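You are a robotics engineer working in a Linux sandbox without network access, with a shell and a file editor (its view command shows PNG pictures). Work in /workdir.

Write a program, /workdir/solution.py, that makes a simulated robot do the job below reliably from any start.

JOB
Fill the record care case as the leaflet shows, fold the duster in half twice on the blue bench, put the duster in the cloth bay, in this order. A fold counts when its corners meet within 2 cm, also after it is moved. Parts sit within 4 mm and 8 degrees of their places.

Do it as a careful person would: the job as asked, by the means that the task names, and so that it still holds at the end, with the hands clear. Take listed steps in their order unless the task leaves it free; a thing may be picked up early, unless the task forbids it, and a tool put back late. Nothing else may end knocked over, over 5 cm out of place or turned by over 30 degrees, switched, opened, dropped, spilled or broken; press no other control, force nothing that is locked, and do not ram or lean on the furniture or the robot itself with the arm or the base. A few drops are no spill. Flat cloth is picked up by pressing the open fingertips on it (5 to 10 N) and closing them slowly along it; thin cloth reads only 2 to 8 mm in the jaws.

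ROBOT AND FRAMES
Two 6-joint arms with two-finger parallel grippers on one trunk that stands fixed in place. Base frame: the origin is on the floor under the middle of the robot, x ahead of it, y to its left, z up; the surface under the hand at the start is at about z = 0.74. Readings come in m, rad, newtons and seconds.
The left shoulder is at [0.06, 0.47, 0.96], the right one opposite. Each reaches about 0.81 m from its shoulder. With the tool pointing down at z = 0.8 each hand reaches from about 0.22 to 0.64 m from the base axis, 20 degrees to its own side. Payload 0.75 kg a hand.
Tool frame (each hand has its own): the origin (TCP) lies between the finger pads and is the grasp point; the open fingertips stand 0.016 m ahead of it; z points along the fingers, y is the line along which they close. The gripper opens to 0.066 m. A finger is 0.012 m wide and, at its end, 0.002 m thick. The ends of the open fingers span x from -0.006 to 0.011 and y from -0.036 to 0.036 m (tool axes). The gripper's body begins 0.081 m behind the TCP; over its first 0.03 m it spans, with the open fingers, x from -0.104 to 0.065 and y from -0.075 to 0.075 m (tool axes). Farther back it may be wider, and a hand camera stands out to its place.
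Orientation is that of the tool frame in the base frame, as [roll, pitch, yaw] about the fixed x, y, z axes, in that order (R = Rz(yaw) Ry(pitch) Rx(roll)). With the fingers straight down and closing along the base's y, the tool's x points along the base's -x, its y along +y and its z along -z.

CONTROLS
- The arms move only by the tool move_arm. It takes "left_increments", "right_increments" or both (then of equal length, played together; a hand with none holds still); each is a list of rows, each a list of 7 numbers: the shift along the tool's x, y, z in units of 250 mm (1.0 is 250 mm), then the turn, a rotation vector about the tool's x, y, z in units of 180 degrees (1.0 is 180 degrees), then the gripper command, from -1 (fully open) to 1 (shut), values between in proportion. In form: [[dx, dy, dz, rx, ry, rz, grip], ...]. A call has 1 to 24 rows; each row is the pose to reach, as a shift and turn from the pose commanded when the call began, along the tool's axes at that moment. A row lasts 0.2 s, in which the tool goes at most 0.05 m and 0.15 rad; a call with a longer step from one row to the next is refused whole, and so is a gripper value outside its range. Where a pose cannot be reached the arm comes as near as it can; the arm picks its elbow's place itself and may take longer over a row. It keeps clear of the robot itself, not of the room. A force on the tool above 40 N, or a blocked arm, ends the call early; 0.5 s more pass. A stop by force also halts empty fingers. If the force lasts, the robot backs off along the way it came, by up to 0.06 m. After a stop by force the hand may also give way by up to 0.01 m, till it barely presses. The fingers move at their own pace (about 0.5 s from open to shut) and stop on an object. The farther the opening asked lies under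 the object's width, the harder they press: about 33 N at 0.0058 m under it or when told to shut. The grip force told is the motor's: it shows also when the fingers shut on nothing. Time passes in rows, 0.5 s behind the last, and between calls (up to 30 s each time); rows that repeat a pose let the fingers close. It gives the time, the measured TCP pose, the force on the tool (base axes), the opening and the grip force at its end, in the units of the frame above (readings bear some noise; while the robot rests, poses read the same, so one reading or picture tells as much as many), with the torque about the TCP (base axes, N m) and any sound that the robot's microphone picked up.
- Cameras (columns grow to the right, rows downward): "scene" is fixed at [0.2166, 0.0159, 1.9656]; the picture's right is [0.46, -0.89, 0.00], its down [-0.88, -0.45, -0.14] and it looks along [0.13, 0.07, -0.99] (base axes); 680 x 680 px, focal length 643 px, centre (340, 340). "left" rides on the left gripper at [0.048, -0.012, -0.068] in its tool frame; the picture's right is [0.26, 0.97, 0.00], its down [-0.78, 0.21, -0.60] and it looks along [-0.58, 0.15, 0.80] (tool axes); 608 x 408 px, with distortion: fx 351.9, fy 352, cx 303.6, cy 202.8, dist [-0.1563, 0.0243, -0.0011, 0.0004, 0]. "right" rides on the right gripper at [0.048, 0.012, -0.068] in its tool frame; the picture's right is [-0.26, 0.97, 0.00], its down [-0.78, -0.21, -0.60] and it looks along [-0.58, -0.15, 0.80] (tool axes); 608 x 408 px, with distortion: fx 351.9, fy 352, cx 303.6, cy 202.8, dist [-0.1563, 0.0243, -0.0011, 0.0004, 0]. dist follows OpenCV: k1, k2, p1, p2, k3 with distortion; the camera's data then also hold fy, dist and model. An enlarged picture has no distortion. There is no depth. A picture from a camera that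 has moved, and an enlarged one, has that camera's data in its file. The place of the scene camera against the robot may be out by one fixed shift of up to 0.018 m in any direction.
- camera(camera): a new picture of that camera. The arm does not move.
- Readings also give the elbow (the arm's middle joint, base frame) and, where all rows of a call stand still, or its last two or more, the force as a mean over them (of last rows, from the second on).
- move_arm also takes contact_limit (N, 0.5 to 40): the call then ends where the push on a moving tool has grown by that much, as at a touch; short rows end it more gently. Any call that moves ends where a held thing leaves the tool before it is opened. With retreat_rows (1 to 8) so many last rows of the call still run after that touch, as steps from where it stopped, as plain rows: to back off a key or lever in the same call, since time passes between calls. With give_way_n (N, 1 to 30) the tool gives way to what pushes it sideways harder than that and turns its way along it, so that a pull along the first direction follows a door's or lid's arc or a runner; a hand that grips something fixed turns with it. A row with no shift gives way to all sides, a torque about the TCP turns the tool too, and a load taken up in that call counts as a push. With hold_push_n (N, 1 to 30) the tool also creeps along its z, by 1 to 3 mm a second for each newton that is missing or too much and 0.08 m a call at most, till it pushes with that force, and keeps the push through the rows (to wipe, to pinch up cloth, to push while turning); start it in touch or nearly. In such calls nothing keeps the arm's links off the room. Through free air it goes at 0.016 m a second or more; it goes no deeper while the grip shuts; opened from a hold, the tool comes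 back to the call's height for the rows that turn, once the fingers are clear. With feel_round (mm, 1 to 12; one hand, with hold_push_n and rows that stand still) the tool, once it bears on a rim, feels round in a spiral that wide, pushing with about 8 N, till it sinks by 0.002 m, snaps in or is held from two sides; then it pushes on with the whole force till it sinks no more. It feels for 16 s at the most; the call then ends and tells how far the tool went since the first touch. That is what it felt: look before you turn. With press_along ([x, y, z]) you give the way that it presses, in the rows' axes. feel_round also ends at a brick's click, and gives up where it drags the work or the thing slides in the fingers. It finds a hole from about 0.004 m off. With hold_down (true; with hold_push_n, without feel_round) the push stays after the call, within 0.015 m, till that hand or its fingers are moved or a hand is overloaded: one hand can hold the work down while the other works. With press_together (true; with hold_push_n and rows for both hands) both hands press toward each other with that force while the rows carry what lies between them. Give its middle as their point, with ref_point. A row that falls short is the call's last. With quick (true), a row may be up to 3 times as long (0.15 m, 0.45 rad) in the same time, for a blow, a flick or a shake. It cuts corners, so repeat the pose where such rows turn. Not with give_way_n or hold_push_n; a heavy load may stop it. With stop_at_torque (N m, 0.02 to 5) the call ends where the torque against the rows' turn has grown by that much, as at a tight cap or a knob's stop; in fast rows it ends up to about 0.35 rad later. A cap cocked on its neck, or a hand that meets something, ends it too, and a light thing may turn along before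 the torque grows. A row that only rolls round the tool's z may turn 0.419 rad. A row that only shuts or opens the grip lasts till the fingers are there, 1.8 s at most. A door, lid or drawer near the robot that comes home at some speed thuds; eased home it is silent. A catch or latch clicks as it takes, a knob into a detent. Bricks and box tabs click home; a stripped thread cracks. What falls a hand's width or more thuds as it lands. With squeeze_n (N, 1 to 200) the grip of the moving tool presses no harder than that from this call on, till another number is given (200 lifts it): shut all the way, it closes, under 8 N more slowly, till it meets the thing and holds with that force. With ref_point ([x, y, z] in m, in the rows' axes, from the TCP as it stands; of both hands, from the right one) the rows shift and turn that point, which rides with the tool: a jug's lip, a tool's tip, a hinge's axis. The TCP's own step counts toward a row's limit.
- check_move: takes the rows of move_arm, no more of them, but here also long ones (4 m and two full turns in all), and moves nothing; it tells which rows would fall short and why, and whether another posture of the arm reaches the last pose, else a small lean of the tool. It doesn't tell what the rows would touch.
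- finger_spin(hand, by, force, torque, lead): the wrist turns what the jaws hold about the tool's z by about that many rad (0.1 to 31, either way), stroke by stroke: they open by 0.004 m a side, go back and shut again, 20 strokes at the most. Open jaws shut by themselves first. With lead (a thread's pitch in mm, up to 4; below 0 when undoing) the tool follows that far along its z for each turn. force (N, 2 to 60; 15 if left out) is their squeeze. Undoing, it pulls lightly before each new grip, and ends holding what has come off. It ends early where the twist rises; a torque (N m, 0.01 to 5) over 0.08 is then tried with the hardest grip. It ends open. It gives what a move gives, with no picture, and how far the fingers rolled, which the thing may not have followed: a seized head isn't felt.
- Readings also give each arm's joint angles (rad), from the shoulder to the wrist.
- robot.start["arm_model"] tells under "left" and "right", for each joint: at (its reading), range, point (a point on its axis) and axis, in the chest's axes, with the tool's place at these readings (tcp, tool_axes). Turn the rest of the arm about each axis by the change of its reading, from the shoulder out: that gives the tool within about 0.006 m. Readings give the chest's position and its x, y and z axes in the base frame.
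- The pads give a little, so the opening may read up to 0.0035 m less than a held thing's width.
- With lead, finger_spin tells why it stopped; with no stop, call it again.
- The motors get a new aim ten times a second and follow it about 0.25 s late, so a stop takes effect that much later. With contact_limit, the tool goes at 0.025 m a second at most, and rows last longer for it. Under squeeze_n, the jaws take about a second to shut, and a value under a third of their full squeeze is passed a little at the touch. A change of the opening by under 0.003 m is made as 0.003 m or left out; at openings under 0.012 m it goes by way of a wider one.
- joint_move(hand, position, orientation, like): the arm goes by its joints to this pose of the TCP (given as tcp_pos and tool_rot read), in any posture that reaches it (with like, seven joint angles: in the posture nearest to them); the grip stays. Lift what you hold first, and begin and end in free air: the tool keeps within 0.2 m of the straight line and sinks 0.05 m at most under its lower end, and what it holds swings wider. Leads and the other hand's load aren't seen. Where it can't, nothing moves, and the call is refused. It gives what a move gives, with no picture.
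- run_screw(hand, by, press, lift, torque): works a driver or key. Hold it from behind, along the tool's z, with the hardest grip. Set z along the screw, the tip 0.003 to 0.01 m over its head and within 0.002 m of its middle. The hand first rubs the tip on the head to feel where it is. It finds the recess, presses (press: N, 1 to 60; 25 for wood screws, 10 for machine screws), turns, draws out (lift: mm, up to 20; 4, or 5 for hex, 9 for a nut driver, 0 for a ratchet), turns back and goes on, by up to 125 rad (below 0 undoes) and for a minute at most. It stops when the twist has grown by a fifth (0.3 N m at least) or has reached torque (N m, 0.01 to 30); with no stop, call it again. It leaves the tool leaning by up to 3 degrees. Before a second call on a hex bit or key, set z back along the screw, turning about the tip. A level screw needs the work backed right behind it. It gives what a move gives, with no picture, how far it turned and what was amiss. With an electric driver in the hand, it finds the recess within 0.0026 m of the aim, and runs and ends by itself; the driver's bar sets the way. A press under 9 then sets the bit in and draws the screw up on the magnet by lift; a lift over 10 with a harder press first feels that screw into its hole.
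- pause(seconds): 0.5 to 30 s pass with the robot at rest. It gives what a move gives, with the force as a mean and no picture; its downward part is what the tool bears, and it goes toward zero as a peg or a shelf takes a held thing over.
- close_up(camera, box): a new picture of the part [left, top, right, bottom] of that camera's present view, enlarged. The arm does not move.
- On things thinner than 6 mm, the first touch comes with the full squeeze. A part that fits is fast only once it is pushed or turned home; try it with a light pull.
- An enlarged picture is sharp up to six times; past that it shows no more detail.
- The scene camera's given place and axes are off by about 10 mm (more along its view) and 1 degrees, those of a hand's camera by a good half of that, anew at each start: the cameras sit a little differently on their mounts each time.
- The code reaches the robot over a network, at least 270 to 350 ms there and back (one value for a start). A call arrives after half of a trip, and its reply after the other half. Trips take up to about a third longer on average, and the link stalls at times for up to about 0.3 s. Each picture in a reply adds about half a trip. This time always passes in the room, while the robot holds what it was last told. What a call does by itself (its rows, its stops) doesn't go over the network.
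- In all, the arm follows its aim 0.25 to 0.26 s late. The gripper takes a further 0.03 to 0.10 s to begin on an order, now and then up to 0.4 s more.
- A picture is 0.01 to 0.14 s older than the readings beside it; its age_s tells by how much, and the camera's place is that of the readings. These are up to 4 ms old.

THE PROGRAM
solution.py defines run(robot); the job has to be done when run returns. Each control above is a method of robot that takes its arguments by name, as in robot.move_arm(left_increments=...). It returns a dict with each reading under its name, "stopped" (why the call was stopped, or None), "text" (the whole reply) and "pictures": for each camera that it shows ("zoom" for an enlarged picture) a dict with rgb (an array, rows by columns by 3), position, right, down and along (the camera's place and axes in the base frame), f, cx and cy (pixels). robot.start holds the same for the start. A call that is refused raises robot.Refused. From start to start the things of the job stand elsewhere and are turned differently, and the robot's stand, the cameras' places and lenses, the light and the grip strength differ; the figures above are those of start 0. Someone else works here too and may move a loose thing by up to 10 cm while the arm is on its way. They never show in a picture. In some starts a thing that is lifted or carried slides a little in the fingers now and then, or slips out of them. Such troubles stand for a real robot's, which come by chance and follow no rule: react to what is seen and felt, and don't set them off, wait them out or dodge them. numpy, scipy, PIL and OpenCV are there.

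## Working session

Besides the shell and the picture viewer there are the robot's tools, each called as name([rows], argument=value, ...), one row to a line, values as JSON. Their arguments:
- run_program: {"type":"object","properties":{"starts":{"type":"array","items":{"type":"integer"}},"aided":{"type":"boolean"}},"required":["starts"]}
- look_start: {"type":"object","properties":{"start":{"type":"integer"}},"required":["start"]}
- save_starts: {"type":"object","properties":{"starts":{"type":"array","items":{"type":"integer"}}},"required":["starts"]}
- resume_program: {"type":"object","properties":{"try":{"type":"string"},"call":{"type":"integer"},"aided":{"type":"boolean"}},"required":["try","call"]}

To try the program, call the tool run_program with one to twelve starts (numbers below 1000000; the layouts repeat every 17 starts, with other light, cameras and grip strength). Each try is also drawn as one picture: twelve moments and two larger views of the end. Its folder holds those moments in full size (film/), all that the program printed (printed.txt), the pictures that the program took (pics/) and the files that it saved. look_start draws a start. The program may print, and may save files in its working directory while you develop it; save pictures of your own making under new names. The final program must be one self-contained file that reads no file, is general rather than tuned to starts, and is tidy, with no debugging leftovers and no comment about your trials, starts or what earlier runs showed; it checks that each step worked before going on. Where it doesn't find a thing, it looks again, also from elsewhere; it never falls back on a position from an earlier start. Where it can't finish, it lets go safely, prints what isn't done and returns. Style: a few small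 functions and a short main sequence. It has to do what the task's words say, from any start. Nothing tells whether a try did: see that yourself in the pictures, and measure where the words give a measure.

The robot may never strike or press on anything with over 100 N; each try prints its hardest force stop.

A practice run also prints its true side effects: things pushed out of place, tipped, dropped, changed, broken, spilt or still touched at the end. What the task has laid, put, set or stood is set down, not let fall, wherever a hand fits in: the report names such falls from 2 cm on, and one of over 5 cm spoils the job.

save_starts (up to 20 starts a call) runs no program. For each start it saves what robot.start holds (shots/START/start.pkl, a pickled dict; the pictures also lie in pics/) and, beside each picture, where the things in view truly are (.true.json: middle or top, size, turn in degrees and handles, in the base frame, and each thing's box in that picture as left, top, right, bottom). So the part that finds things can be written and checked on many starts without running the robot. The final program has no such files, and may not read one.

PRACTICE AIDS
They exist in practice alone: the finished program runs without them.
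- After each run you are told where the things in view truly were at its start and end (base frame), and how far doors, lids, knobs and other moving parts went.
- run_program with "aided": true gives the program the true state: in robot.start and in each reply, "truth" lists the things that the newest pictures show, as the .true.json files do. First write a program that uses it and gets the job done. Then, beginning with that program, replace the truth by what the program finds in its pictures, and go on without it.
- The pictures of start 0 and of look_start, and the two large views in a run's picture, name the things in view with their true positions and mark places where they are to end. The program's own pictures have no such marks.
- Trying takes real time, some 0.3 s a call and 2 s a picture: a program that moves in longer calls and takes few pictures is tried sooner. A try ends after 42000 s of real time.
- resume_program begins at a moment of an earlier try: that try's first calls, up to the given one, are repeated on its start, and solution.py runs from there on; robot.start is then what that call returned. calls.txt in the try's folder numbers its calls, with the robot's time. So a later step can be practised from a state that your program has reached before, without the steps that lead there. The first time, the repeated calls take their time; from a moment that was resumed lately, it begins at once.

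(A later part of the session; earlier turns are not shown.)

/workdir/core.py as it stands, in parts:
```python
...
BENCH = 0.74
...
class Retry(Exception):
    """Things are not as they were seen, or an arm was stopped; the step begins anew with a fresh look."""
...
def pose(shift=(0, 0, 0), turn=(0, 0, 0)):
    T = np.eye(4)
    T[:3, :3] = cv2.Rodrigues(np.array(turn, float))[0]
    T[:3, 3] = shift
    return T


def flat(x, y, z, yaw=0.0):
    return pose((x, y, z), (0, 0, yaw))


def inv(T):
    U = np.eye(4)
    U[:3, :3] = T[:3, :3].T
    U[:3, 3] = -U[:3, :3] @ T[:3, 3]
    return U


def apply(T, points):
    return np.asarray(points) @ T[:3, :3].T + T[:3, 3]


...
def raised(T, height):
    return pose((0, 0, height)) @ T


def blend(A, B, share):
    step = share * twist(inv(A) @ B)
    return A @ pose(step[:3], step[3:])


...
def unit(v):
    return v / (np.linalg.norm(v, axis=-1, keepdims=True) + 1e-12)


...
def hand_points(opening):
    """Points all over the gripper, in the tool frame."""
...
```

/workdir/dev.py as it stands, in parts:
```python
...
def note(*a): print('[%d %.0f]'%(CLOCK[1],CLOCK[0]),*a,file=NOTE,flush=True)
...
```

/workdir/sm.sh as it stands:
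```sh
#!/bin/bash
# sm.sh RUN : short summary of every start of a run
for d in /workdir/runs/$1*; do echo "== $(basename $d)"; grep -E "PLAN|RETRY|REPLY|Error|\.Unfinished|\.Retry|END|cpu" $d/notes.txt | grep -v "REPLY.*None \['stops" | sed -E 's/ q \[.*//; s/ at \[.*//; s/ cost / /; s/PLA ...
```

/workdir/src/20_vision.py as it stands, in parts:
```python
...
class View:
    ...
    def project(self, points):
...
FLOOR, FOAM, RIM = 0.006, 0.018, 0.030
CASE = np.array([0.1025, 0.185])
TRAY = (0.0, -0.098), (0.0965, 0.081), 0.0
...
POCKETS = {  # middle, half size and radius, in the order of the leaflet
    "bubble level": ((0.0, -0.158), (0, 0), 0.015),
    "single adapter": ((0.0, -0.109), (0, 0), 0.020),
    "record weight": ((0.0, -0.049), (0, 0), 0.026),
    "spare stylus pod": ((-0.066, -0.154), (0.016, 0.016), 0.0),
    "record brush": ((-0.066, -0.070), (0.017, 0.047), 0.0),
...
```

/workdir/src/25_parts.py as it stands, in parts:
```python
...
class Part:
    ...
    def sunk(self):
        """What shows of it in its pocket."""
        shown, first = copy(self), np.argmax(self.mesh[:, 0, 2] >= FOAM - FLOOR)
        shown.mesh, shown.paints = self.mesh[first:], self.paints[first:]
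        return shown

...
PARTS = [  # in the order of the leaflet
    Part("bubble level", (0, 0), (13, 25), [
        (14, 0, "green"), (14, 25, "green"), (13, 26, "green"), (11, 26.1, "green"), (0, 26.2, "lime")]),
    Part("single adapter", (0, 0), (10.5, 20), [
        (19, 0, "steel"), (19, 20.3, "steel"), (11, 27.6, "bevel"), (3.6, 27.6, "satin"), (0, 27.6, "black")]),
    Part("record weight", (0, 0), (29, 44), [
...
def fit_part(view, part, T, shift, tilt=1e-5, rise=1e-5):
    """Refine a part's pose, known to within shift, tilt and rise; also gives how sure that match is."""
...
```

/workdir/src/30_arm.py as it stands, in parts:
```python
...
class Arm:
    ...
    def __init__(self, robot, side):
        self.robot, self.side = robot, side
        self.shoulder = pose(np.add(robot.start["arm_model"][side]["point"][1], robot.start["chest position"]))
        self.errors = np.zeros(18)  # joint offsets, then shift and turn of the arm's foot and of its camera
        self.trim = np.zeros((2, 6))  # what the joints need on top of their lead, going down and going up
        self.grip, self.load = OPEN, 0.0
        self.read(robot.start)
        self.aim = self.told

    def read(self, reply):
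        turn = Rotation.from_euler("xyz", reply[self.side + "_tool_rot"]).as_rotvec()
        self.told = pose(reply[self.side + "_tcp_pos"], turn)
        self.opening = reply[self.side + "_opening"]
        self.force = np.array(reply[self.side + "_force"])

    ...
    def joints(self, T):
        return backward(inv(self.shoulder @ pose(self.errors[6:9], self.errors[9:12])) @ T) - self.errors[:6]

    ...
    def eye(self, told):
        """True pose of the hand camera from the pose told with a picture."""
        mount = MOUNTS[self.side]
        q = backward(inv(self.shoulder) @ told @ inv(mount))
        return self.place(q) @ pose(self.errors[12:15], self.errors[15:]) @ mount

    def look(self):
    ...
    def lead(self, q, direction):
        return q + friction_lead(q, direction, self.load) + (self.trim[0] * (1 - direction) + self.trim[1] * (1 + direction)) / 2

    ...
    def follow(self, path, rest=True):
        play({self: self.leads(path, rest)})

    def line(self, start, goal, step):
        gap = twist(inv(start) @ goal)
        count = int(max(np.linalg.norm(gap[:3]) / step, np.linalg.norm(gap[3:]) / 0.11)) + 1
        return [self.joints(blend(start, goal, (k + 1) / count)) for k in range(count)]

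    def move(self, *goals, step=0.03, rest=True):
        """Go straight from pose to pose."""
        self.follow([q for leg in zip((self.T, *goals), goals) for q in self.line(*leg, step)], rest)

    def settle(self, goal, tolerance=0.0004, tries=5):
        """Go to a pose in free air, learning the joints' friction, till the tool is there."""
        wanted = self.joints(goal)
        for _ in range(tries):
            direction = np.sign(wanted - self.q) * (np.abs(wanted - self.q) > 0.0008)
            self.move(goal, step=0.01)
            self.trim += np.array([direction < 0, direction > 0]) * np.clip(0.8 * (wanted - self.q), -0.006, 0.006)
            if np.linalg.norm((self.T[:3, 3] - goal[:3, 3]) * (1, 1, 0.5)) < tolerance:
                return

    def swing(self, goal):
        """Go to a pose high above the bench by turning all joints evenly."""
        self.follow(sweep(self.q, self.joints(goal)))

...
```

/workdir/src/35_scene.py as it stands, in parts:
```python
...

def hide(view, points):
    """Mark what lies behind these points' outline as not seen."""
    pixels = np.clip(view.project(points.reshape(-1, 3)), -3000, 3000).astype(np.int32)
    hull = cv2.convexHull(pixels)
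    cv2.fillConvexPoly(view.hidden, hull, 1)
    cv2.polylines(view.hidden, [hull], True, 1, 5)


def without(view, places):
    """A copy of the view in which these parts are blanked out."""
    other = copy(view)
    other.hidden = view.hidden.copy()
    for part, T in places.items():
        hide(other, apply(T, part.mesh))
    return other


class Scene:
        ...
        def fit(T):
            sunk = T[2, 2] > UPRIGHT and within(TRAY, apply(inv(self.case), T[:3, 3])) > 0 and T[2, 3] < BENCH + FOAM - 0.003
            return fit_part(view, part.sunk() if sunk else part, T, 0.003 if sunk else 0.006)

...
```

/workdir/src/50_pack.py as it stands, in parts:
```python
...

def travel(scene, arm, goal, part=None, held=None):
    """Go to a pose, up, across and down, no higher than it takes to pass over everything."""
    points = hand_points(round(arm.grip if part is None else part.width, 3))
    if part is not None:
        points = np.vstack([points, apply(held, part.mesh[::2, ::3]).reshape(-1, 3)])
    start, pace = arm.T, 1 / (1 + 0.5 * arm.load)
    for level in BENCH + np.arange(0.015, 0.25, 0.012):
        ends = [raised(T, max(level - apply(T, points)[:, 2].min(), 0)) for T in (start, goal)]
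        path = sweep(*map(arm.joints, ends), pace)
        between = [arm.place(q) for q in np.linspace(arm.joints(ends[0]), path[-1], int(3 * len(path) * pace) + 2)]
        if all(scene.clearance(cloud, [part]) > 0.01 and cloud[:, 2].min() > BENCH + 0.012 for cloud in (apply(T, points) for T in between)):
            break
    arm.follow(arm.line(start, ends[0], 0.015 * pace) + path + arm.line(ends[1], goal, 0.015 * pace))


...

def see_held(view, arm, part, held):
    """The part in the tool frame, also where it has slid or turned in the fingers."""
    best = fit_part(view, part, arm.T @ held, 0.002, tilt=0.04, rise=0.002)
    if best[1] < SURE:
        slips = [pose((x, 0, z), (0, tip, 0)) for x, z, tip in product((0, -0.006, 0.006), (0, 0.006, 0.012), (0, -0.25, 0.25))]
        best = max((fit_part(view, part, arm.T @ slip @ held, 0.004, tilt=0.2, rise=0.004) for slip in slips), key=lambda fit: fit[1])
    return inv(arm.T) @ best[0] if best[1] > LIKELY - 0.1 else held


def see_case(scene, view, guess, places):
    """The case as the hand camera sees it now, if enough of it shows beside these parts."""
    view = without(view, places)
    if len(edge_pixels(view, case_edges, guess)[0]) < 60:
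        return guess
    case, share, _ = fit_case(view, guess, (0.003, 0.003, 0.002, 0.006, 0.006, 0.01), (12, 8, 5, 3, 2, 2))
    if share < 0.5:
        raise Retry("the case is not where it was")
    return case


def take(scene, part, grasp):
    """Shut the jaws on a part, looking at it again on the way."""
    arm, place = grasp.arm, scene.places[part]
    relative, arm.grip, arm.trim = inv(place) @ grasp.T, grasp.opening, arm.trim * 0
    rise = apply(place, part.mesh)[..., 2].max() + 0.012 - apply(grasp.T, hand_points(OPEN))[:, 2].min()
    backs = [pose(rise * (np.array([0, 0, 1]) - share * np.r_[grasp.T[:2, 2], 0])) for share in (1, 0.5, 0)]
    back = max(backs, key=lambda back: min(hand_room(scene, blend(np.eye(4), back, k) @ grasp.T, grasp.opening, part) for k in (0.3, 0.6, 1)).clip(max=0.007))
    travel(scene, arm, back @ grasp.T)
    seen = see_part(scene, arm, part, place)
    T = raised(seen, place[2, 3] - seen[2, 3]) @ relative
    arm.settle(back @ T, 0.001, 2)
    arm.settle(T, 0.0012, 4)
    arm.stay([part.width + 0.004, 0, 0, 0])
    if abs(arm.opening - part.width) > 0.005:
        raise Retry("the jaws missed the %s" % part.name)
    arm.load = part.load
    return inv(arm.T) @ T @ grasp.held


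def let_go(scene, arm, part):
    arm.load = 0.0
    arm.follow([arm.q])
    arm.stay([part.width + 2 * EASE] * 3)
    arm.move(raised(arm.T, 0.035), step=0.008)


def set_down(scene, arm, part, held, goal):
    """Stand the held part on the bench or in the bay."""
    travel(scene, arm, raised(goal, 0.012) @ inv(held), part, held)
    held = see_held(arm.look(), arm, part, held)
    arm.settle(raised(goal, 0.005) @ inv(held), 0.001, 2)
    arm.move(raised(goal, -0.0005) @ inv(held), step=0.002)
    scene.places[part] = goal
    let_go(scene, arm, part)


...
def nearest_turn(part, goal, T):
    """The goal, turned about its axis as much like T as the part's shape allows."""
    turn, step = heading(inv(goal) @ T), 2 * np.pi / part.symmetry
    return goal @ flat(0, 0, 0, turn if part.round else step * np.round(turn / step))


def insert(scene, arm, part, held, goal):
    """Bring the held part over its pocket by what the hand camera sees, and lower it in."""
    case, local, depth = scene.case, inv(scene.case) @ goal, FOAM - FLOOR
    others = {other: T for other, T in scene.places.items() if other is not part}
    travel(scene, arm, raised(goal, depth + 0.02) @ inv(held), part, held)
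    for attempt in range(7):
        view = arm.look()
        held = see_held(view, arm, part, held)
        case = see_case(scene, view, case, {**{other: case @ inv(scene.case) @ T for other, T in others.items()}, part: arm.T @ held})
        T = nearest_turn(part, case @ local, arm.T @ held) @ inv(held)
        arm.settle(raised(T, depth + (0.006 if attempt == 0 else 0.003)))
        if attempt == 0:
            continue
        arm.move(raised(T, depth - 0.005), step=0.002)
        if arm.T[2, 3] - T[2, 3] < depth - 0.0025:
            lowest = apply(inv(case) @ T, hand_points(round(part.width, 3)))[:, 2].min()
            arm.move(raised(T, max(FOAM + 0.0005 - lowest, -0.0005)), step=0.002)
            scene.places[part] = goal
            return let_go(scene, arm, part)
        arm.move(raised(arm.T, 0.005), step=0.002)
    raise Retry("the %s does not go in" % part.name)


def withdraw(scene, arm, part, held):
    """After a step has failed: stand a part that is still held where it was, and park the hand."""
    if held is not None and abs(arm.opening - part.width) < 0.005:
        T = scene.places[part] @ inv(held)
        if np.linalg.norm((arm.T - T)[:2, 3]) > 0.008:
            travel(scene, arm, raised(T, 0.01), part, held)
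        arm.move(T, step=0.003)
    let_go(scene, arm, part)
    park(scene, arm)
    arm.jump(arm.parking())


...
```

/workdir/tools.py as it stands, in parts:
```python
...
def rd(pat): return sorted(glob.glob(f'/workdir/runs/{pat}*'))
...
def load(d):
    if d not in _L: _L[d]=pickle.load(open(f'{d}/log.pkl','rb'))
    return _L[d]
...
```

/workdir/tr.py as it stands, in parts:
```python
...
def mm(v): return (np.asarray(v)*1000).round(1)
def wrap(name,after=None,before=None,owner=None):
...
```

View /workdir/v/a.png

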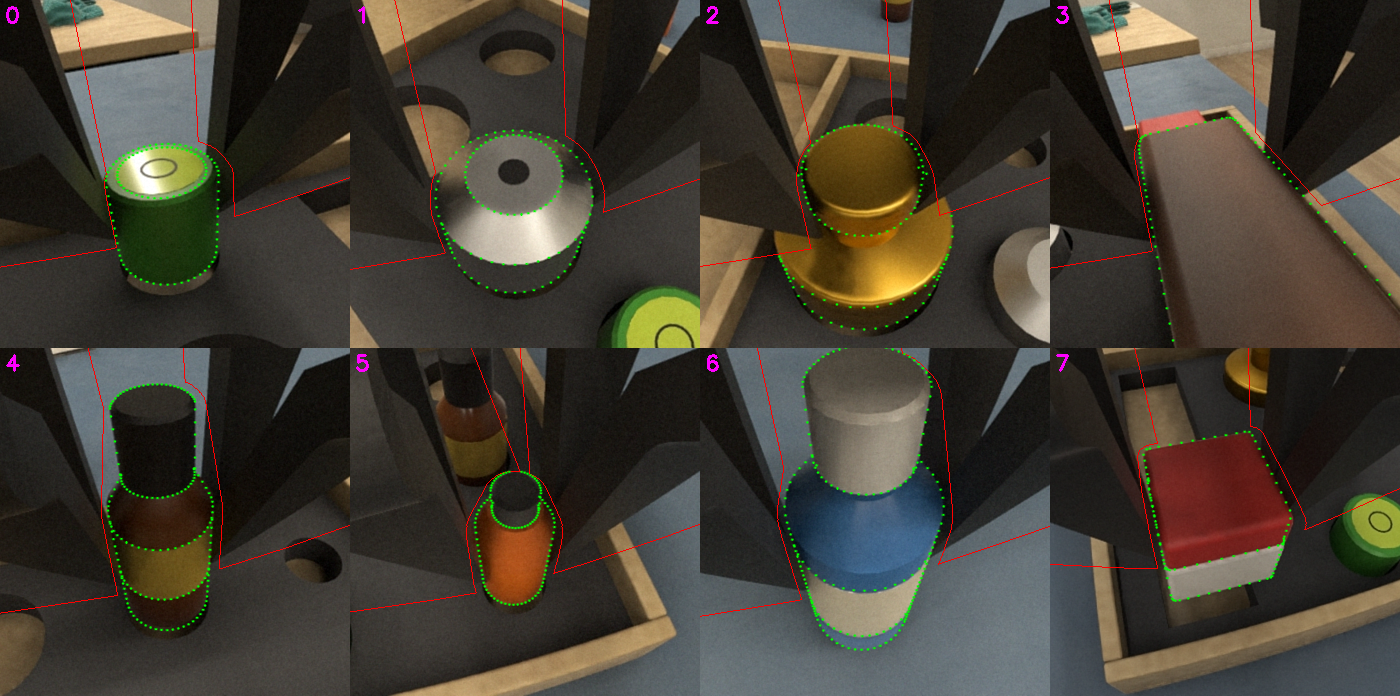

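```bash
cd /workdir && python3 - <<'E'
def sub(f,a,b,cnt=1):
    s=open(f).read(); assert a in s,(f,a); open(f,'w').write(s.replace(a,b,cnt))
def cut(f,a,b,new):
    s=open(f).read(); i=s.index(a); j=s.index(b,i) if b else len(s); open(f,'w').write(s[:i]+new+s[j:])
f='src/30_arm.py'
sub(f,"self.trim = np.zeros((2, 6))  # what the joints need on top of their lead, going down and going up","self.trim = np.zeros(6)  # what the joints need on top of their lead, as learnt at the present spot")
sub(f,"(self.trim[0] * (1 - direction) + self.trim[1] * (1 + direction)) / 2","self.trim")
cut(f,"    def settle(","    def swing(",'''    def lower(self, start, goal, step=0.002):
        """Come from start to goal in one steady move, as small corrections stick and jump; gives what it is off."""
        self.follow(self.line(self.T, start, 0.008) + self.line(start, goal, step))
        return (self.T - goal)[:3, 3]

    def settle(self, start, goal, tolerance, tries=3):
        """Come down like that through free air, learning the joints' friction, till it ends near enough."""
        for _ in range(tries):
            off = self.lower(start, goal, 0.003)
            self.trim = self.trim + np.clip(0.6 * (self.joints(goal) - self.q), -0.006, 0.006)
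            if np.linalg.norm(off * (1, 1, 0.6)) < tolerance:
                return

''')
f='src/35_scene.py'
cut(f,"def hide(","def without(",'''def hide(view, points, hidden=1):
    """Mark what lies in and just round these points' outline as not seen, or as seen."""
    pixels = np.clip(view.project(points.reshape(-1, 3)), -3000, 3000).astype(np.int32)
    hull = cv2.convexHull(pixels)
    cv2.fillConvexPoly(view.hidden, hull, hidden)
    cv2.polylines(view.hidden, [hull], True, hidden, 5 if hidden else 13)


''')
f='src/50_pack.py'
sub(f,"start, pace = arm.T, 1 / (1 + 0.5 * arm.load)","start, pace, arm.trim = arm.T, 1 / (1 + 0.5 * arm.load), np.zeros(6)\n    room = 0.012 if part is None else SLIDE")
sub(f,"> 0.01 and cloud[:, 2].min() > BENCH + 0.012 for","> room and cloud[:, 2].min() > BENCH + room for")
sub(f,"def travel(",'''SLIDE = 0.02  # room under a carried part, as it may slide down in the fingers


def travel(''')
cut(f,"def see_held(","def see_case(",'''def see_held(view, arm, part, held):
    """The part in the tool frame, also where it has slid or turned in the fingers."""
    view, points = without(view, {}), apply(held, part.mesh).reshape(-1, 3)
    hide(view, apply(arm.T, points[np.abs(points[:, 1]) < part.width / 2 + 0.002]), 0)
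    steady = fit_part(view, part, arm.T @ held, 0.002, tilt=0.015, rise=0.001)
    slips = [pose((0, 0, z), (0, tip, 0)) for z, tip in product((-0.005, 0, 0.005, 0.01, 0.016), (0, -0.2, 0.2))]
    slid = max((fit_part(view, part, arm.T @ slip @ held, 0.003, tilt=0.12, rise=0.003) for slip in slips), key=lambda fit: fit[1])
    return inv(arm.T) @ (slid if slid[1] > steady[1] + 0.15 else steady)[0]


''')
sub(f,"relative, arm.grip, arm.trim = inv(place) @ grasp.T, grasp.opening, arm.trim * 0","relative, arm.grip = inv(place) @ grasp.T, grasp.opening")
sub(f,'''    arm.settle(back @ T, 0.001, 2)
    arm.settle(T, 0.0012, 4)
''','''    arm.settle(back @ T, blend(np.eye(4), back, 0.7) @ T, 0.002)
    arm.settle(blend(np.eye(4), back, 0.7) @ T, T, 0.0018)
''')
cut(f,"    travel(scene, arm, raised(goal, 0.012) @ inv(held), part, held)\n    held = see_held","    scene.places[part] = goal",'''    travel(scene, arm, raised(goal, SLIDE) @ inv(held), part, held)
    T = goal @ inv(see_held(arm.look(), arm, part, held))
    arm.lower(raised(T, 0.012), raised(T, -0.001))
''')
cut(f,"def insert(","def withdraw(",'''def shifted(T, ahead, aside, up):
    """The tool pose T shifted on the level, across and along its closing line, and up."""
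    left = unit(T[:3, 1] * (1, 1, 0))
    return pose(ahead * np.cross(left, (0, 0, 1)) + aside * left + (0, 0, up)) @ T


def sink(arm, T, bottom):
    """Lower a part into its pocket, from where T has it on the floor; tells whether it went in.

    One that catches with its edge tips in; it is then pushed on toward its lower end.
    """
    if arm.lower(raised(T, DEPTH + 0.01), raised(T, DEPTH - 0.0055))[2] > 0.003:
        return False
    return any(arm.lower(shifted(T, ahead, 0, DEPTH - 0.0055 + abs(ahead)), shifted(T, ahead / 2, 0, bottom))[2] < 0.0035
               for ahead in (0, 0.0025, -0.0025))


def insert(scene, arm, part, held, goal):
    """Bring the held part over its pocket by what the hand camera sees, and feel round till it goes in."""
    case, local = scene.case, inv(scene.case) @ goal
    others = {other: inv(case) @ T for other, T in scene.places.items() if other is not part}
    travel(scene, arm, raised(goal, DEPTH + SLIDE) @ inv(held), part, held)
    for ahead, aside in np.array([(3, 0), (11, 0), (-6, 0), (3, 9), (3, -9), (3, 0), (19, 0), (-14, 0)]) / 10000:
        view = arm.look()
        held = see_held(view, arm, part, held)
        case = see_case(scene, view, case, {**{other: case @ T for other, T in others.items()}, part: arm.T @ held})
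        T = shifted(nearest_turn(part, case @ local, arm.T @ held) @ inv(held), ahead, aside, 0)
        arm.settle(raised(T, DEPTH + 0.015), raised(T, DEPTH + 0.004), 0.0006)
        tips = apply(inv(case) @ T, hand_points(round(part.width, 3)))[:, 2].min()
        if sink(arm, T, max(FOAM + 0.0005 - tips, -0.001)):
            scene.places[part] = goal
            return let_go(scene, arm, part)
        arm.move(raised(T, DEPTH + 0.012), step=0.004)
    raise Retry("the %s does not go in" % part.name)


''')
sub(f,"travel(scene, arm, raised(T, 0.01), part, held)","travel(scene, arm, raised(T, SLIDE), part, held)")
sub('src/20_vision.py',"CASE = np","DEPTH = FOAM - FLOOR\nCASE = np")
sub('src/25_parts.py',">= FOAM - FLOOR)",">= DEPTH)")
open('tr.py','a').write('''wrap('lower',lambda r,a,s,g,*k,**kw: note('  lower',mm(r),'z',mm(a.T[2,3]-BENCH),'F',a.force),owner=Arm)
wrap('sink',lambda r,*a: note('SINK',r))
''')
s=open('sm.sh').read().replace('PLAN|RETRY','PLAN|SINK False|RETRY').replace('c[k]<=3','c[k]<=4 || $2=="SINK"').replace("s/ insert / /","s/ insert / /; s/.*SINK False/x SINK/").replace('printf "%s; ", $0','printf "%s; ", ($2=="SINK"?"x":$0)'); open('sm.sh','w').write(s)
E
cat > fin.py <<'E'
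# fin.py RUN : final truth of aided runs, relative to the case
from tools import *
import sys
for d in rd(sys.argv[1]):
    D=load(d); tr={}
    for l in D['log']:
        for t in l['r'].get('truth') or []: tr[t['name']]=t
    if not tr: continue
    c=tr['cloth bay']; C=flat(*c['top'][:2],BENCH,np.radians(c['yaw']+90))@pose((0,-0.084,0)); bad=[]
    for p in PARTS:
        e=(apply(inv(C),tr[p.name]['centre'])-np.r_[POCKETS[p.name][0],FLOOR+p.height/2])*1000
        if np.linalg.norm(e[:2])>3.2 or abs(e[2])>1.6 or tr[p.name]['tilt']>3: bad.append((p.name,e.round().tolist(),tr[p.name]['tilt']))
    print(d.split('_')[-1],'case',C[:2,3].round(3),c['yaw'],bad or 'packed')
E
./build.sh tr.py e13.py
```

```text
(no output)
```

run_program(starts=[0,3,4,5,6,25], aided=true)

```text
start 0: the program ran to its end; ended at 788 s after 317 calls; force stops 0; side effects: none; picture: runs/034_start0/film.png
truly, at the start (base frame, m): wash bottle middle [0.678, -0.133, 0.788], turned -106.0 degrees; stylus fluid bottle middle [0.601, -0.178, 0.771], turned -86.0 degrees; stylus brush middle [0.559, -0.227, 0.761], turned -109.0 degrees; record weight middle [0.553, -0.098, 0.762], turned -86.0 degrees; single adapter middle [0.544, -0.159, 0.754], turned -90.0 degrees; bubble level middle [0.65, -0.189, 0.753], turned -57.0 degrees; record brush middle [0.554, 0.023, 0.755], turned -112.0 degrees; spare stylus pod middle [0.63, -0.328, 0.756], turned -48.0 degrees; duster middle [0.47, 0.271, 0.742], its own corners [[0.301, 0.39, 0.741], [0.341, 0.115, 0.741], [0.637, 0.146, 0.741], [0.594, 0.438, 0.741]], 98% lying open; blue bench top [0.625, 0.1, 0.74], turned -90.0 degrees; cloth bay top [0.4, -0.071, 0.746], turned -90.0 degrees; record care case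 middle [0.4, -0.155, 0.755], turned -90.0 degrees
truly, at the end (base frame, m): wash bottle middle [0.467, -0.2, 0.794], turned -149.0 degrees; stylus fluid bottle middle [0.467, -0.257, 0.777], turned -117.0 degrees; stylus brush middle [0.466, -0.308, 0.767], turned -34.0 degrees; record weight middle [0.402, -0.204, 0.768], turned -87.0 degrees; single adapter middle [0.401, -0.263, 0.76], turned -60.0 degrees; bubble level middle [0.4, -0.313, 0.759], turned -148.0 degrees; record brush middle [0.334, -0.224, 0.761], turned -90.0 degrees; spare stylus pod middle [0.335, -0.308, 0.762], turned -90.0 degrees; duster middle [0.47, 0.271, 0.742], its own corners [[0.301, 0.39, 0.741], [0.341, 0.115, 0.741], [0.637, 0.146, 0.741], [0.594, 0.438, 0.741]], 98% lying open; blue bench top [0.625, 0.1, 0.74], turned -90.0 degrees; cloth bay top [0.4, -0.071, 0.746], turned -90.0 degrees

start 3: the program ran to its end; ended at 609 s after 233 calls; force stops 0; side effects: none; picture: runs/034_start3/film.png
truly, at the start (base frame, m): wash bottle middle [0.613, -0.144, 0.788], turned -91.0 degrees; stylus fluid bottle middle [0.612, -0.245, 0.771], turned -79.0 degrees; stylus brush middle [0.549, -0.333, 0.761], turned -105.0 degrees; record weight middle [0.571, -0.071, 0.762], turned -89.0 degrees; single adapter middle [0.557, -0.194, 0.754], turned -79.0 degrees; bubble level middle [0.56, -0.271, 0.753], turned -114.0 degrees; record brush middle [0.599, 0.037, 0.755], turned -92.0 degrees; spare stylus pod middle [0.618, -0.326, 0.756], turned -89.0 degrees; duster middle [0.47, 0.271, 0.742], its own corners [[0.301, 0.39, 0.741], [0.341, 0.115, 0.741], [0.637, 0.146, 0.741], [0.594, 0.438, 0.741]], 98% lying open; blue bench top [0.625,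 0.1, 0.74], turned -90.0 degrees; cloth bay top [0.4, -0.071, 0.746], turned -90.0 degrees; record care case middle [0.4, -0.155, 0.755], turned -90.0 degrees
truly, at the end (base frame, m): wash bottle middle [0.467, -0.202, 0.794], turned -45.0 degrees; stylus fluid bottle middle [0.467, -0.257, 0.777], turned -79.0 degrees; stylus brush middle [0.466, -0.308, 0.767], turned -14.0 degrees; record weight middle [0.4, -0.203, 0.768], turned -58.0 degrees; single adapter middle [0.399, -0.264, 0.76], turned 10.0 degrees; bubble level middle [0.4, -0.314, 0.759], turned -24.0 degrees; record brush middle [0.335, -0.224, 0.761], turned 90.0 degrees; spare stylus pod middle [0.335, -0.308, 0.762], turned -180.0 degrees; duster middle [0.47, 0.271, 0.742], its own corners [[0.301, 0.39, 0.741], [0.341, 0.115, 0.741], [0.637, 0.146, 0.741], [0.594, 0.438, 0.741]], 98% lying open; blue bench top [0.625, 0.1, 0.74], turned -90.0 degrees; cloth bay top [0.4, -0.071, 0.746], turned -90.0 degrees

start 4: the program ran to its end; ended at 702 s after 266 calls; force stops 0; side effects: none; picture: runs/034_start4/film.png
truly, at the start (base frame, m): wash bottle middle [0.652, -0.155, 0.788], turned -71.0 degrees; stylus fluid bottle middle [0.707, -0.162, 0.771], turned -68.0 degrees; stylus brush middle [0.587, -0.321, 0.761], turned -76.0 degrees; record weight middle [0.635, -0.061, 0.762], turned -55.0 degrees; single adapter middle [0.554, -0.172, 0.754], turned -95.0 degrees; bubble level middle [0.549, -0.273, 0.753], turned -105.0 degrees; record brush middle [0.542, -0.004, 0.755], turned -98.0 degrees; spare stylus pod middle [0.631, -0.255, 0.756], turned -56.0 degrees; duster middle [0.47, 0.271, 0.742], its own corners [[0.301, 0.39, 0.741], [0.341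, 0.115, 0.741], [0.637, 0.146, 0.741], [0.594, 0.439, 0.741]], 98% lying open; blue bench top [0.625, 0.1, 0.74], turned -90.0 degrees; cloth bay top [0.4, -0.071, 0.746], turned -90.0 degrees; record care case middle [0.4, -0.155, 0.755], turned -90.0 degrees
truly, at the end (base frame, m): wash bottle middle [0.467, -0.2, 0.794], turned 4.0 degrees; stylus fluid bottle middle [0.467, -0.257, 0.777], turned -8.0 degrees; stylus brush middle [0.467, -0.308, 0.767], turned -61.0 degrees; record weight middle [0.399, -0.204, 0.768], turned -24.0 degrees; single adapter middle [0.4, -0.264, 0.76], turned -19.0 degrees; bubble level middle [0.399, -0.313, 0.759], turned -45.0 degrees; record brush middle [0.334, -0.224, 0.761], turned -90.0 degrees; spare stylus pod middle [0.334, -0.309, 0.762], turned -179.0 degrees; duster middle [0.47, 0.271, 0.742], its own corners [[0.301, 0.39, 0.741], [0.341, 0.115, 0.741], [0.637, 0.146, 0.741], [0.594, 0.439, 0.741]], 98% lying open; blue bench top [0.625, 0.1, 0.74], turned -90.0 degrees; cloth bay top [0.4, -0.071, 0.746], turned -90.0 degrees

start 5: the program ran to its end; ended at 651 s after 245 calls; force stops 0; side effects: none; picture: runs/034_start5/film.png
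truly, at the start (base frame, m): wash bottle middle [0.644, -0.158, 0.788], turned -56.0 degrees; stylus fluid bottle middle [0.667, -0.229, 0.771], turned -64.0 degrees; stylus brush middle [0.55, -0.337, 0.761], turned -75.0 degrees; record weight middle [0.561, -0.075, 0.762], turned -99.0 degrees; single adapter middle [0.563, -0.152, 0.754], turned -68.0 degrees; bubble level middle [0.612, -0.238, 0.753], turned -85.0 degrees; record brush middle [0.574, 0.059, 0.755], turned -74.0 degrees; spare stylus pod middle [0.642, -0.331, 0.756], turned -52.0 degrees; duster middle [0.47, 0.271, 0.742], its own corners [[0.301, 0.39, 0.741], [0.341, 0.115, 0.741], [0.637, 0.146, 0.741], [0.594, 0.438, 0.741]], 98% lying open; blue bench top [0.625, 0.1, 0.74], turned -90.0 degrees; cloth bay top [0.4, -0.071, 0.746], turned -90.0 degrees; record care case middle [0.4, -0.155, 0.755], turned -90.0 degrees
truly, at the end (base frame, m): wash bottle middle [0.465, -0.201, 0.794], turned -101.0 degrees; stylus fluid bottle middle [0.466, -0.257, 0.777], turned -129.0 degrees; stylus brush middle [0.466, -0.309, 0.767], turned 13.0 degrees; record weight middle [0.399, -0.205, 0.768], turned -69.0 degrees; single adapter middle [0.4, -0.264, 0.76], turned -23.0 degrees; bubble level middle [0.399, -0.312, 0.759], turned 154.0 degrees; record brush middle [0.333, -0.225, 0.761], turned -90.0 degrees; spare stylus pod middle [0.333, -0.31, 0.762], turned -180.0 degrees; duster middle [0.47, 0.271, 0.742], its own corners [[0.301, 0.39, 0.741], [0.341, 0.115, 0.741], [0.637, 0.146, 0.741], [0.594, 0.438, 0.741]], 98% lying open; blue bench top [0.625, 0.1, 0.74], turned -90.0 degrees; cloth bay top [0.4, -0.071, 0.746], turned -90.0 degrees

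start 6: the program ran to its end; ended at 608 s after 237 calls; force stops 0; side effects: none; picture: runs/034_start6/film.png
truly, at the start (base frame, m): wash bottle middle [0.654, -0.119, 0.788], turned -104.0 degrees; stylus fluid bottle middle [0.691, -0.204, 0.771], turned -108.0 degrees; stylus brush middle [0.551, -0.305, 0.761], turned -102.0 degrees; record weight middle [0.633, -0.049, 0.762], turned -87.0 degrees; single adapter middle [0.566, -0.147, 0.754], turned -69.0 degrees; bubble level middle [0.608, -0.239, 0.753], turned -111.0 degrees; record brush middle [0.545, -0.042, 0.755], turned -100.0 degrees; spare stylus pod middle [0.548, -0.225, 0.756], turned -54.0 degrees; duster middle [0.47, 0.271, 0.742], its own corners [[0.301, 0.39, 0.741], [0.341, 0.115, 0.741], [0.637, 0.146, 0.741], [0.594, 0.438, 0.741]], 98% lying open; blue bench top [0.625, 0.1, 0.74], turned -90.0 degrees; cloth bay top [0.4, -0.071, 0.746], turned -90.0 degrees; record care case middle [0.4, -0.155, 0.755], turned -90.0 degrees
truly, at the end (base frame, m): wash bottle middle [0.466, -0.202, 0.794], turned -148.0 degrees; stylus fluid bottle middle [0.466, -0.256, 0.777], turned -170.0 degrees; stylus brush middle [0.466, -0.309, 0.767], turned -11.0 degrees; record weight middle [0.401, -0.204, 0.768], turned -58.0 degrees; single adapter middle [0.399, -0.264, 0.76], turned -9.0 degrees; bubble level middle [0.401, -0.313, 0.759], turned 142.0 degrees; record brush middle [0.333, -0.225, 0.761], turned 90.0 degrees; spare stylus pod middle [0.334, -0.308, 0.762], turned 1.0 degrees; duster middle [0.47, 0.271, 0.742], its own corners [[0.301, 0.39, 0.741], [0.341, 0.115, 0.741], [0.637, 0.146, 0.741], [0.594, 0.438, 0.741]], 98% lying open; blue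 bench top [0.625, 0.1, 0.74], turned -90.0 degrees; cloth bay top [0.4, -0.071, 0.746], turned -90.0 degrees

start 25: the program ran to its end; ended at 493 s after 185 calls; force stops 0; side effects: none; picture: runs/034_start25/film.png
truly, at the start (base frame, m): wash bottle middle [0.616, -0.142, 0.788], turned -70.0 degrees; stylus fluid bottle middle [0.6, -0.244, 0.771], turned -57.0 degrees; stylus brush middle [0.507, -0.371, 0.761], turned -93.0 degrees; record weight middle [0.55, -0.088, 0.762], turned -85.0 degrees; single adapter middle [0.551, -0.167, 0.754], turned -82.0 degrees; bubble level middle [0.548, -0.248, 0.753], turned -85.0 degrees; record brush middle [0.567, 0.009, 0.755], turned -91.0 degrees; spare stylus pod middle [0.62, -0.322, 0.756], turned -108.0 degrees; duster middle [0.47, 0.271, 0.742], its own corners [[0.301, 0.39, 0.741], [0.341, 0.115, 0.741], [0.637, 0.146, 0.741], [0.594, 0.438, 0.741]], 98% lying open; blue bench top [0.625, 0.1, 0.74], turned -90.0 degrees; cloth bay top [0.4, -0.071, 0.746], turned -90.0 degrees; record care case middle [0.4, -0.155, 0.755], turned -90.0 degrees
truly, at the end (base frame, m): wash bottle middle [0.465, -0.201, 0.794], turned -99.0 degrees; stylus fluid bottle middle [0.466, -0.257, 0.777], turned -57.0 degrees; stylus brush middle [0.466, -0.309, 0.767], turned 58.0 degrees; record weight middle [0.4, -0.204, 0.768], turned -39.0 degrees; single adapter middle [0.401, -0.264, 0.76], turned -35.0 degrees; bubble level middle [0.401, -0.313, 0.759], turned 6.0 degrees; record brush middle [0.334, -0.224, 0.761], turned 90.0 degrees; spare stylus pod middle [0.335, -0.308, 0.762], turned 90.0 degrees; duster middle [0.47, 0.271, 0.742], its own corners [[0.301, 0.39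, 0.741], [0.341, 0.115, 0.741], [0.637, 0.146, 0.741], [0.594, 0.438, 0.741]], 98% lying open; blue bench top [0.625, 0.1, 0.74], turned -90.0 degrees; cloth bay top [0.4, -0.071, 0.746], turned -90.0 degrees
```

```bash
cd /workdir && N=$(ls -d runs/* | tail -1 | cut -c6-8); ./sm.sh $N; python3 fin.py $N
```

```text
== 034_start0
5 bl R 1.10 t27.5; 8 RETRY bl 'the bubble level is not where it was') open 0.046 take; 15 bl R 1.10 t27.5; 18 RETRY bl 'the bubble level is not where it was') open 0.046 take; 25 bl R 1.10 t27.5; 28 RETRY bl 'the bubble level is not where it was') open 0.046 take; 35 bl R 1.10 t27.5; 55 sa R 0.46 t3.4; 72 rw drag R -0.05 t17.2; 85 rw R 0.96 t6.9; 105 ssp R 0.60 t10.3; x; x; x; x; x; x; x; x; 154 RETRY ssp 'the spare stylus pod does not go in') open 0.0293 insert; 163 ssp R 0.60 t10.3; 165 RETRY ssp 'the spare stylus pod is not where it was') open 0.0472 take; 171 ssp set_down R 1.32 t41.3; 187 ssp R 0.33 t0.0; 205 rb set_down L 2.09 t30.9; 222 rb R 0.42 t0.0; x; 247 sfb R 0.37 t13.8; 264 sb R 0.16 t0.0; 283 wb set_down R 1.25 t37.8; 299 wb R 0.03 t0.0; 317 cpu 26.873793052; 
== 034_start25
5 bl R 0.18 t0.0; 23 sa R 0.20 t6.9; 42 rw drag R -0.07 t20.6; 55 rw R 0.57 t6.9; 76 ssp R 0.84 t0.0; 95 rb set_down L 2.00 t34.4; 111 rb R 0.44 t0.0; 130 sfb R 0.31 t13.8; 148 sb R 0.20 t0.0; 166 wb R 0.62 t27.5; 185 cpu 17.0891723; 
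== 034_start3
44 bl R 0.19 t0.0; 62 sa R 0.14 t3.4; 82 rw drag R -0.08 t24.1; 96 rw R 0.78 t6.9; 115 ssp R 0.77 t17.2; 134 rb set_down L 2.11 t37.8; 150 rb R 0.44 t0.0; 171 sfb R 0.34 t13.8; 189 sb R 0.15 t0.0; x; 214 wb R 0.51 t24.1; 233 cpu 22.170754164; 
== 034_start4
43 bl R 0.19 t0.0; 58 sa R 0.16 t3.4; 78 rw drag R -0.11 t37.8; 92 rw drag R -0.01 t6.9; 106 rw R 0.78 t6.9; 126 ssp R 0.68 t13.8; 145 rb set_down L 2.18 t34.4; 161 rb R 0.42 t0.0; 181 wb set_down R 0.86 t30.9; 197 sfb set_down R 1.40 t41.3; 213 sfb R 0.04 t0.0; 231 sb R 0.19 t0.0; 248 wb R 0.03 t0.0; 266 cpu 25.800115811; 
== 034_start5
44 bl R 0.34 t10.3; 63 sa R 0.27 t6.9; 83 rw drag R -0.07 t24.1; 96 rw R 0.71 t6.9; 114 ssp R 0.63 t10.3; 132 rb set_down L 1.31 t30.9; 140 REPLY move_arm stopped in row 7 (L hand): the held thing left the tool; the commanded pose is now the meas; 140 RETRY rb 'stopped in row 7 (L hand): the held thing left the tool; the commanded pose is now the measured ; 147 rb set_down L 1.41 t30.9; 164 rb R 0.46 t0.0; 184 sfb R 0.65 t24.1; 203 sb R 0.15 t0.0; 221 wb R 0.63 t27.5; x; 245 cpu 23.800845326999998; 
== 034_start6
44 bl R 0.35 t6.9; 61 sa R 0.28 t10.3; 79 rw drag R -0.08 t41.3; 95 rw drag R -0.03 t17.2; 108 rw R 1.18 t6.9; 128 ssp R 0.41 t0.0; 146 rb R 1.59 t24.1; 167 sfb R 1.00 t27.5; 185 sb R 0.15 t0.0; 202 wb set_down R 0.94 t34.4; 219 wb R 0.09 t3.4; 237 cpu 24.798768625; 
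start0 case [ 0.4   -0.155] -90.0 packed
start25 case [ 0.4   -0.155] -90.0 packed
start3 case [ 0.4   -0.155] -90.0 packed
start4 case [ 0.4   -0.155] -90.0 packed
start5 case [ 0.4   -0.155] -90.0 packed
start6 case [ 0.4   -0.155] -90.0 packed
```

```bash
cd /workdir; ls; wc -l src/*.py cl.py dev.py tr.py
```

```text
__pycache__
build.sh
cache
case0.py
cl.py
core.py
dev.py
e1.py
e10.py
e11.py
e12.py
e13.py
e14.py
e15.py
e16.py
e2.py
e3.py
e4.py
e5.py
e6.py
e7.py
e8.py
e9.py
fin.py
fit1.pkl
fit2.pkl
kin0.py
kin1.py
lib0.py
mont.py
o1.txt
o2.txt
ov.py
pics
prof.py
runs
shots
show.py
sm.sh
solution.py
src
start0
t1.py
t10.py
t11.py
t12.py
t13.py
t14.py
t15.py
t2.py
t3.py
t4.py
t5.py
t6.py
t7.py
t8.py
t9.py
tools.py
tr.py
v
vis0.py
  107 src/10_geometry.py
  168 src/20_vision.py
  189 src/25_parts.py
  254 src/30_arm.py
  138 src/35_scene.py
  155 src/40_plan.py
  181 src/50_pack.py
   70 cl.py
   67 dev.py
   39 tr.py
 1368 total
```

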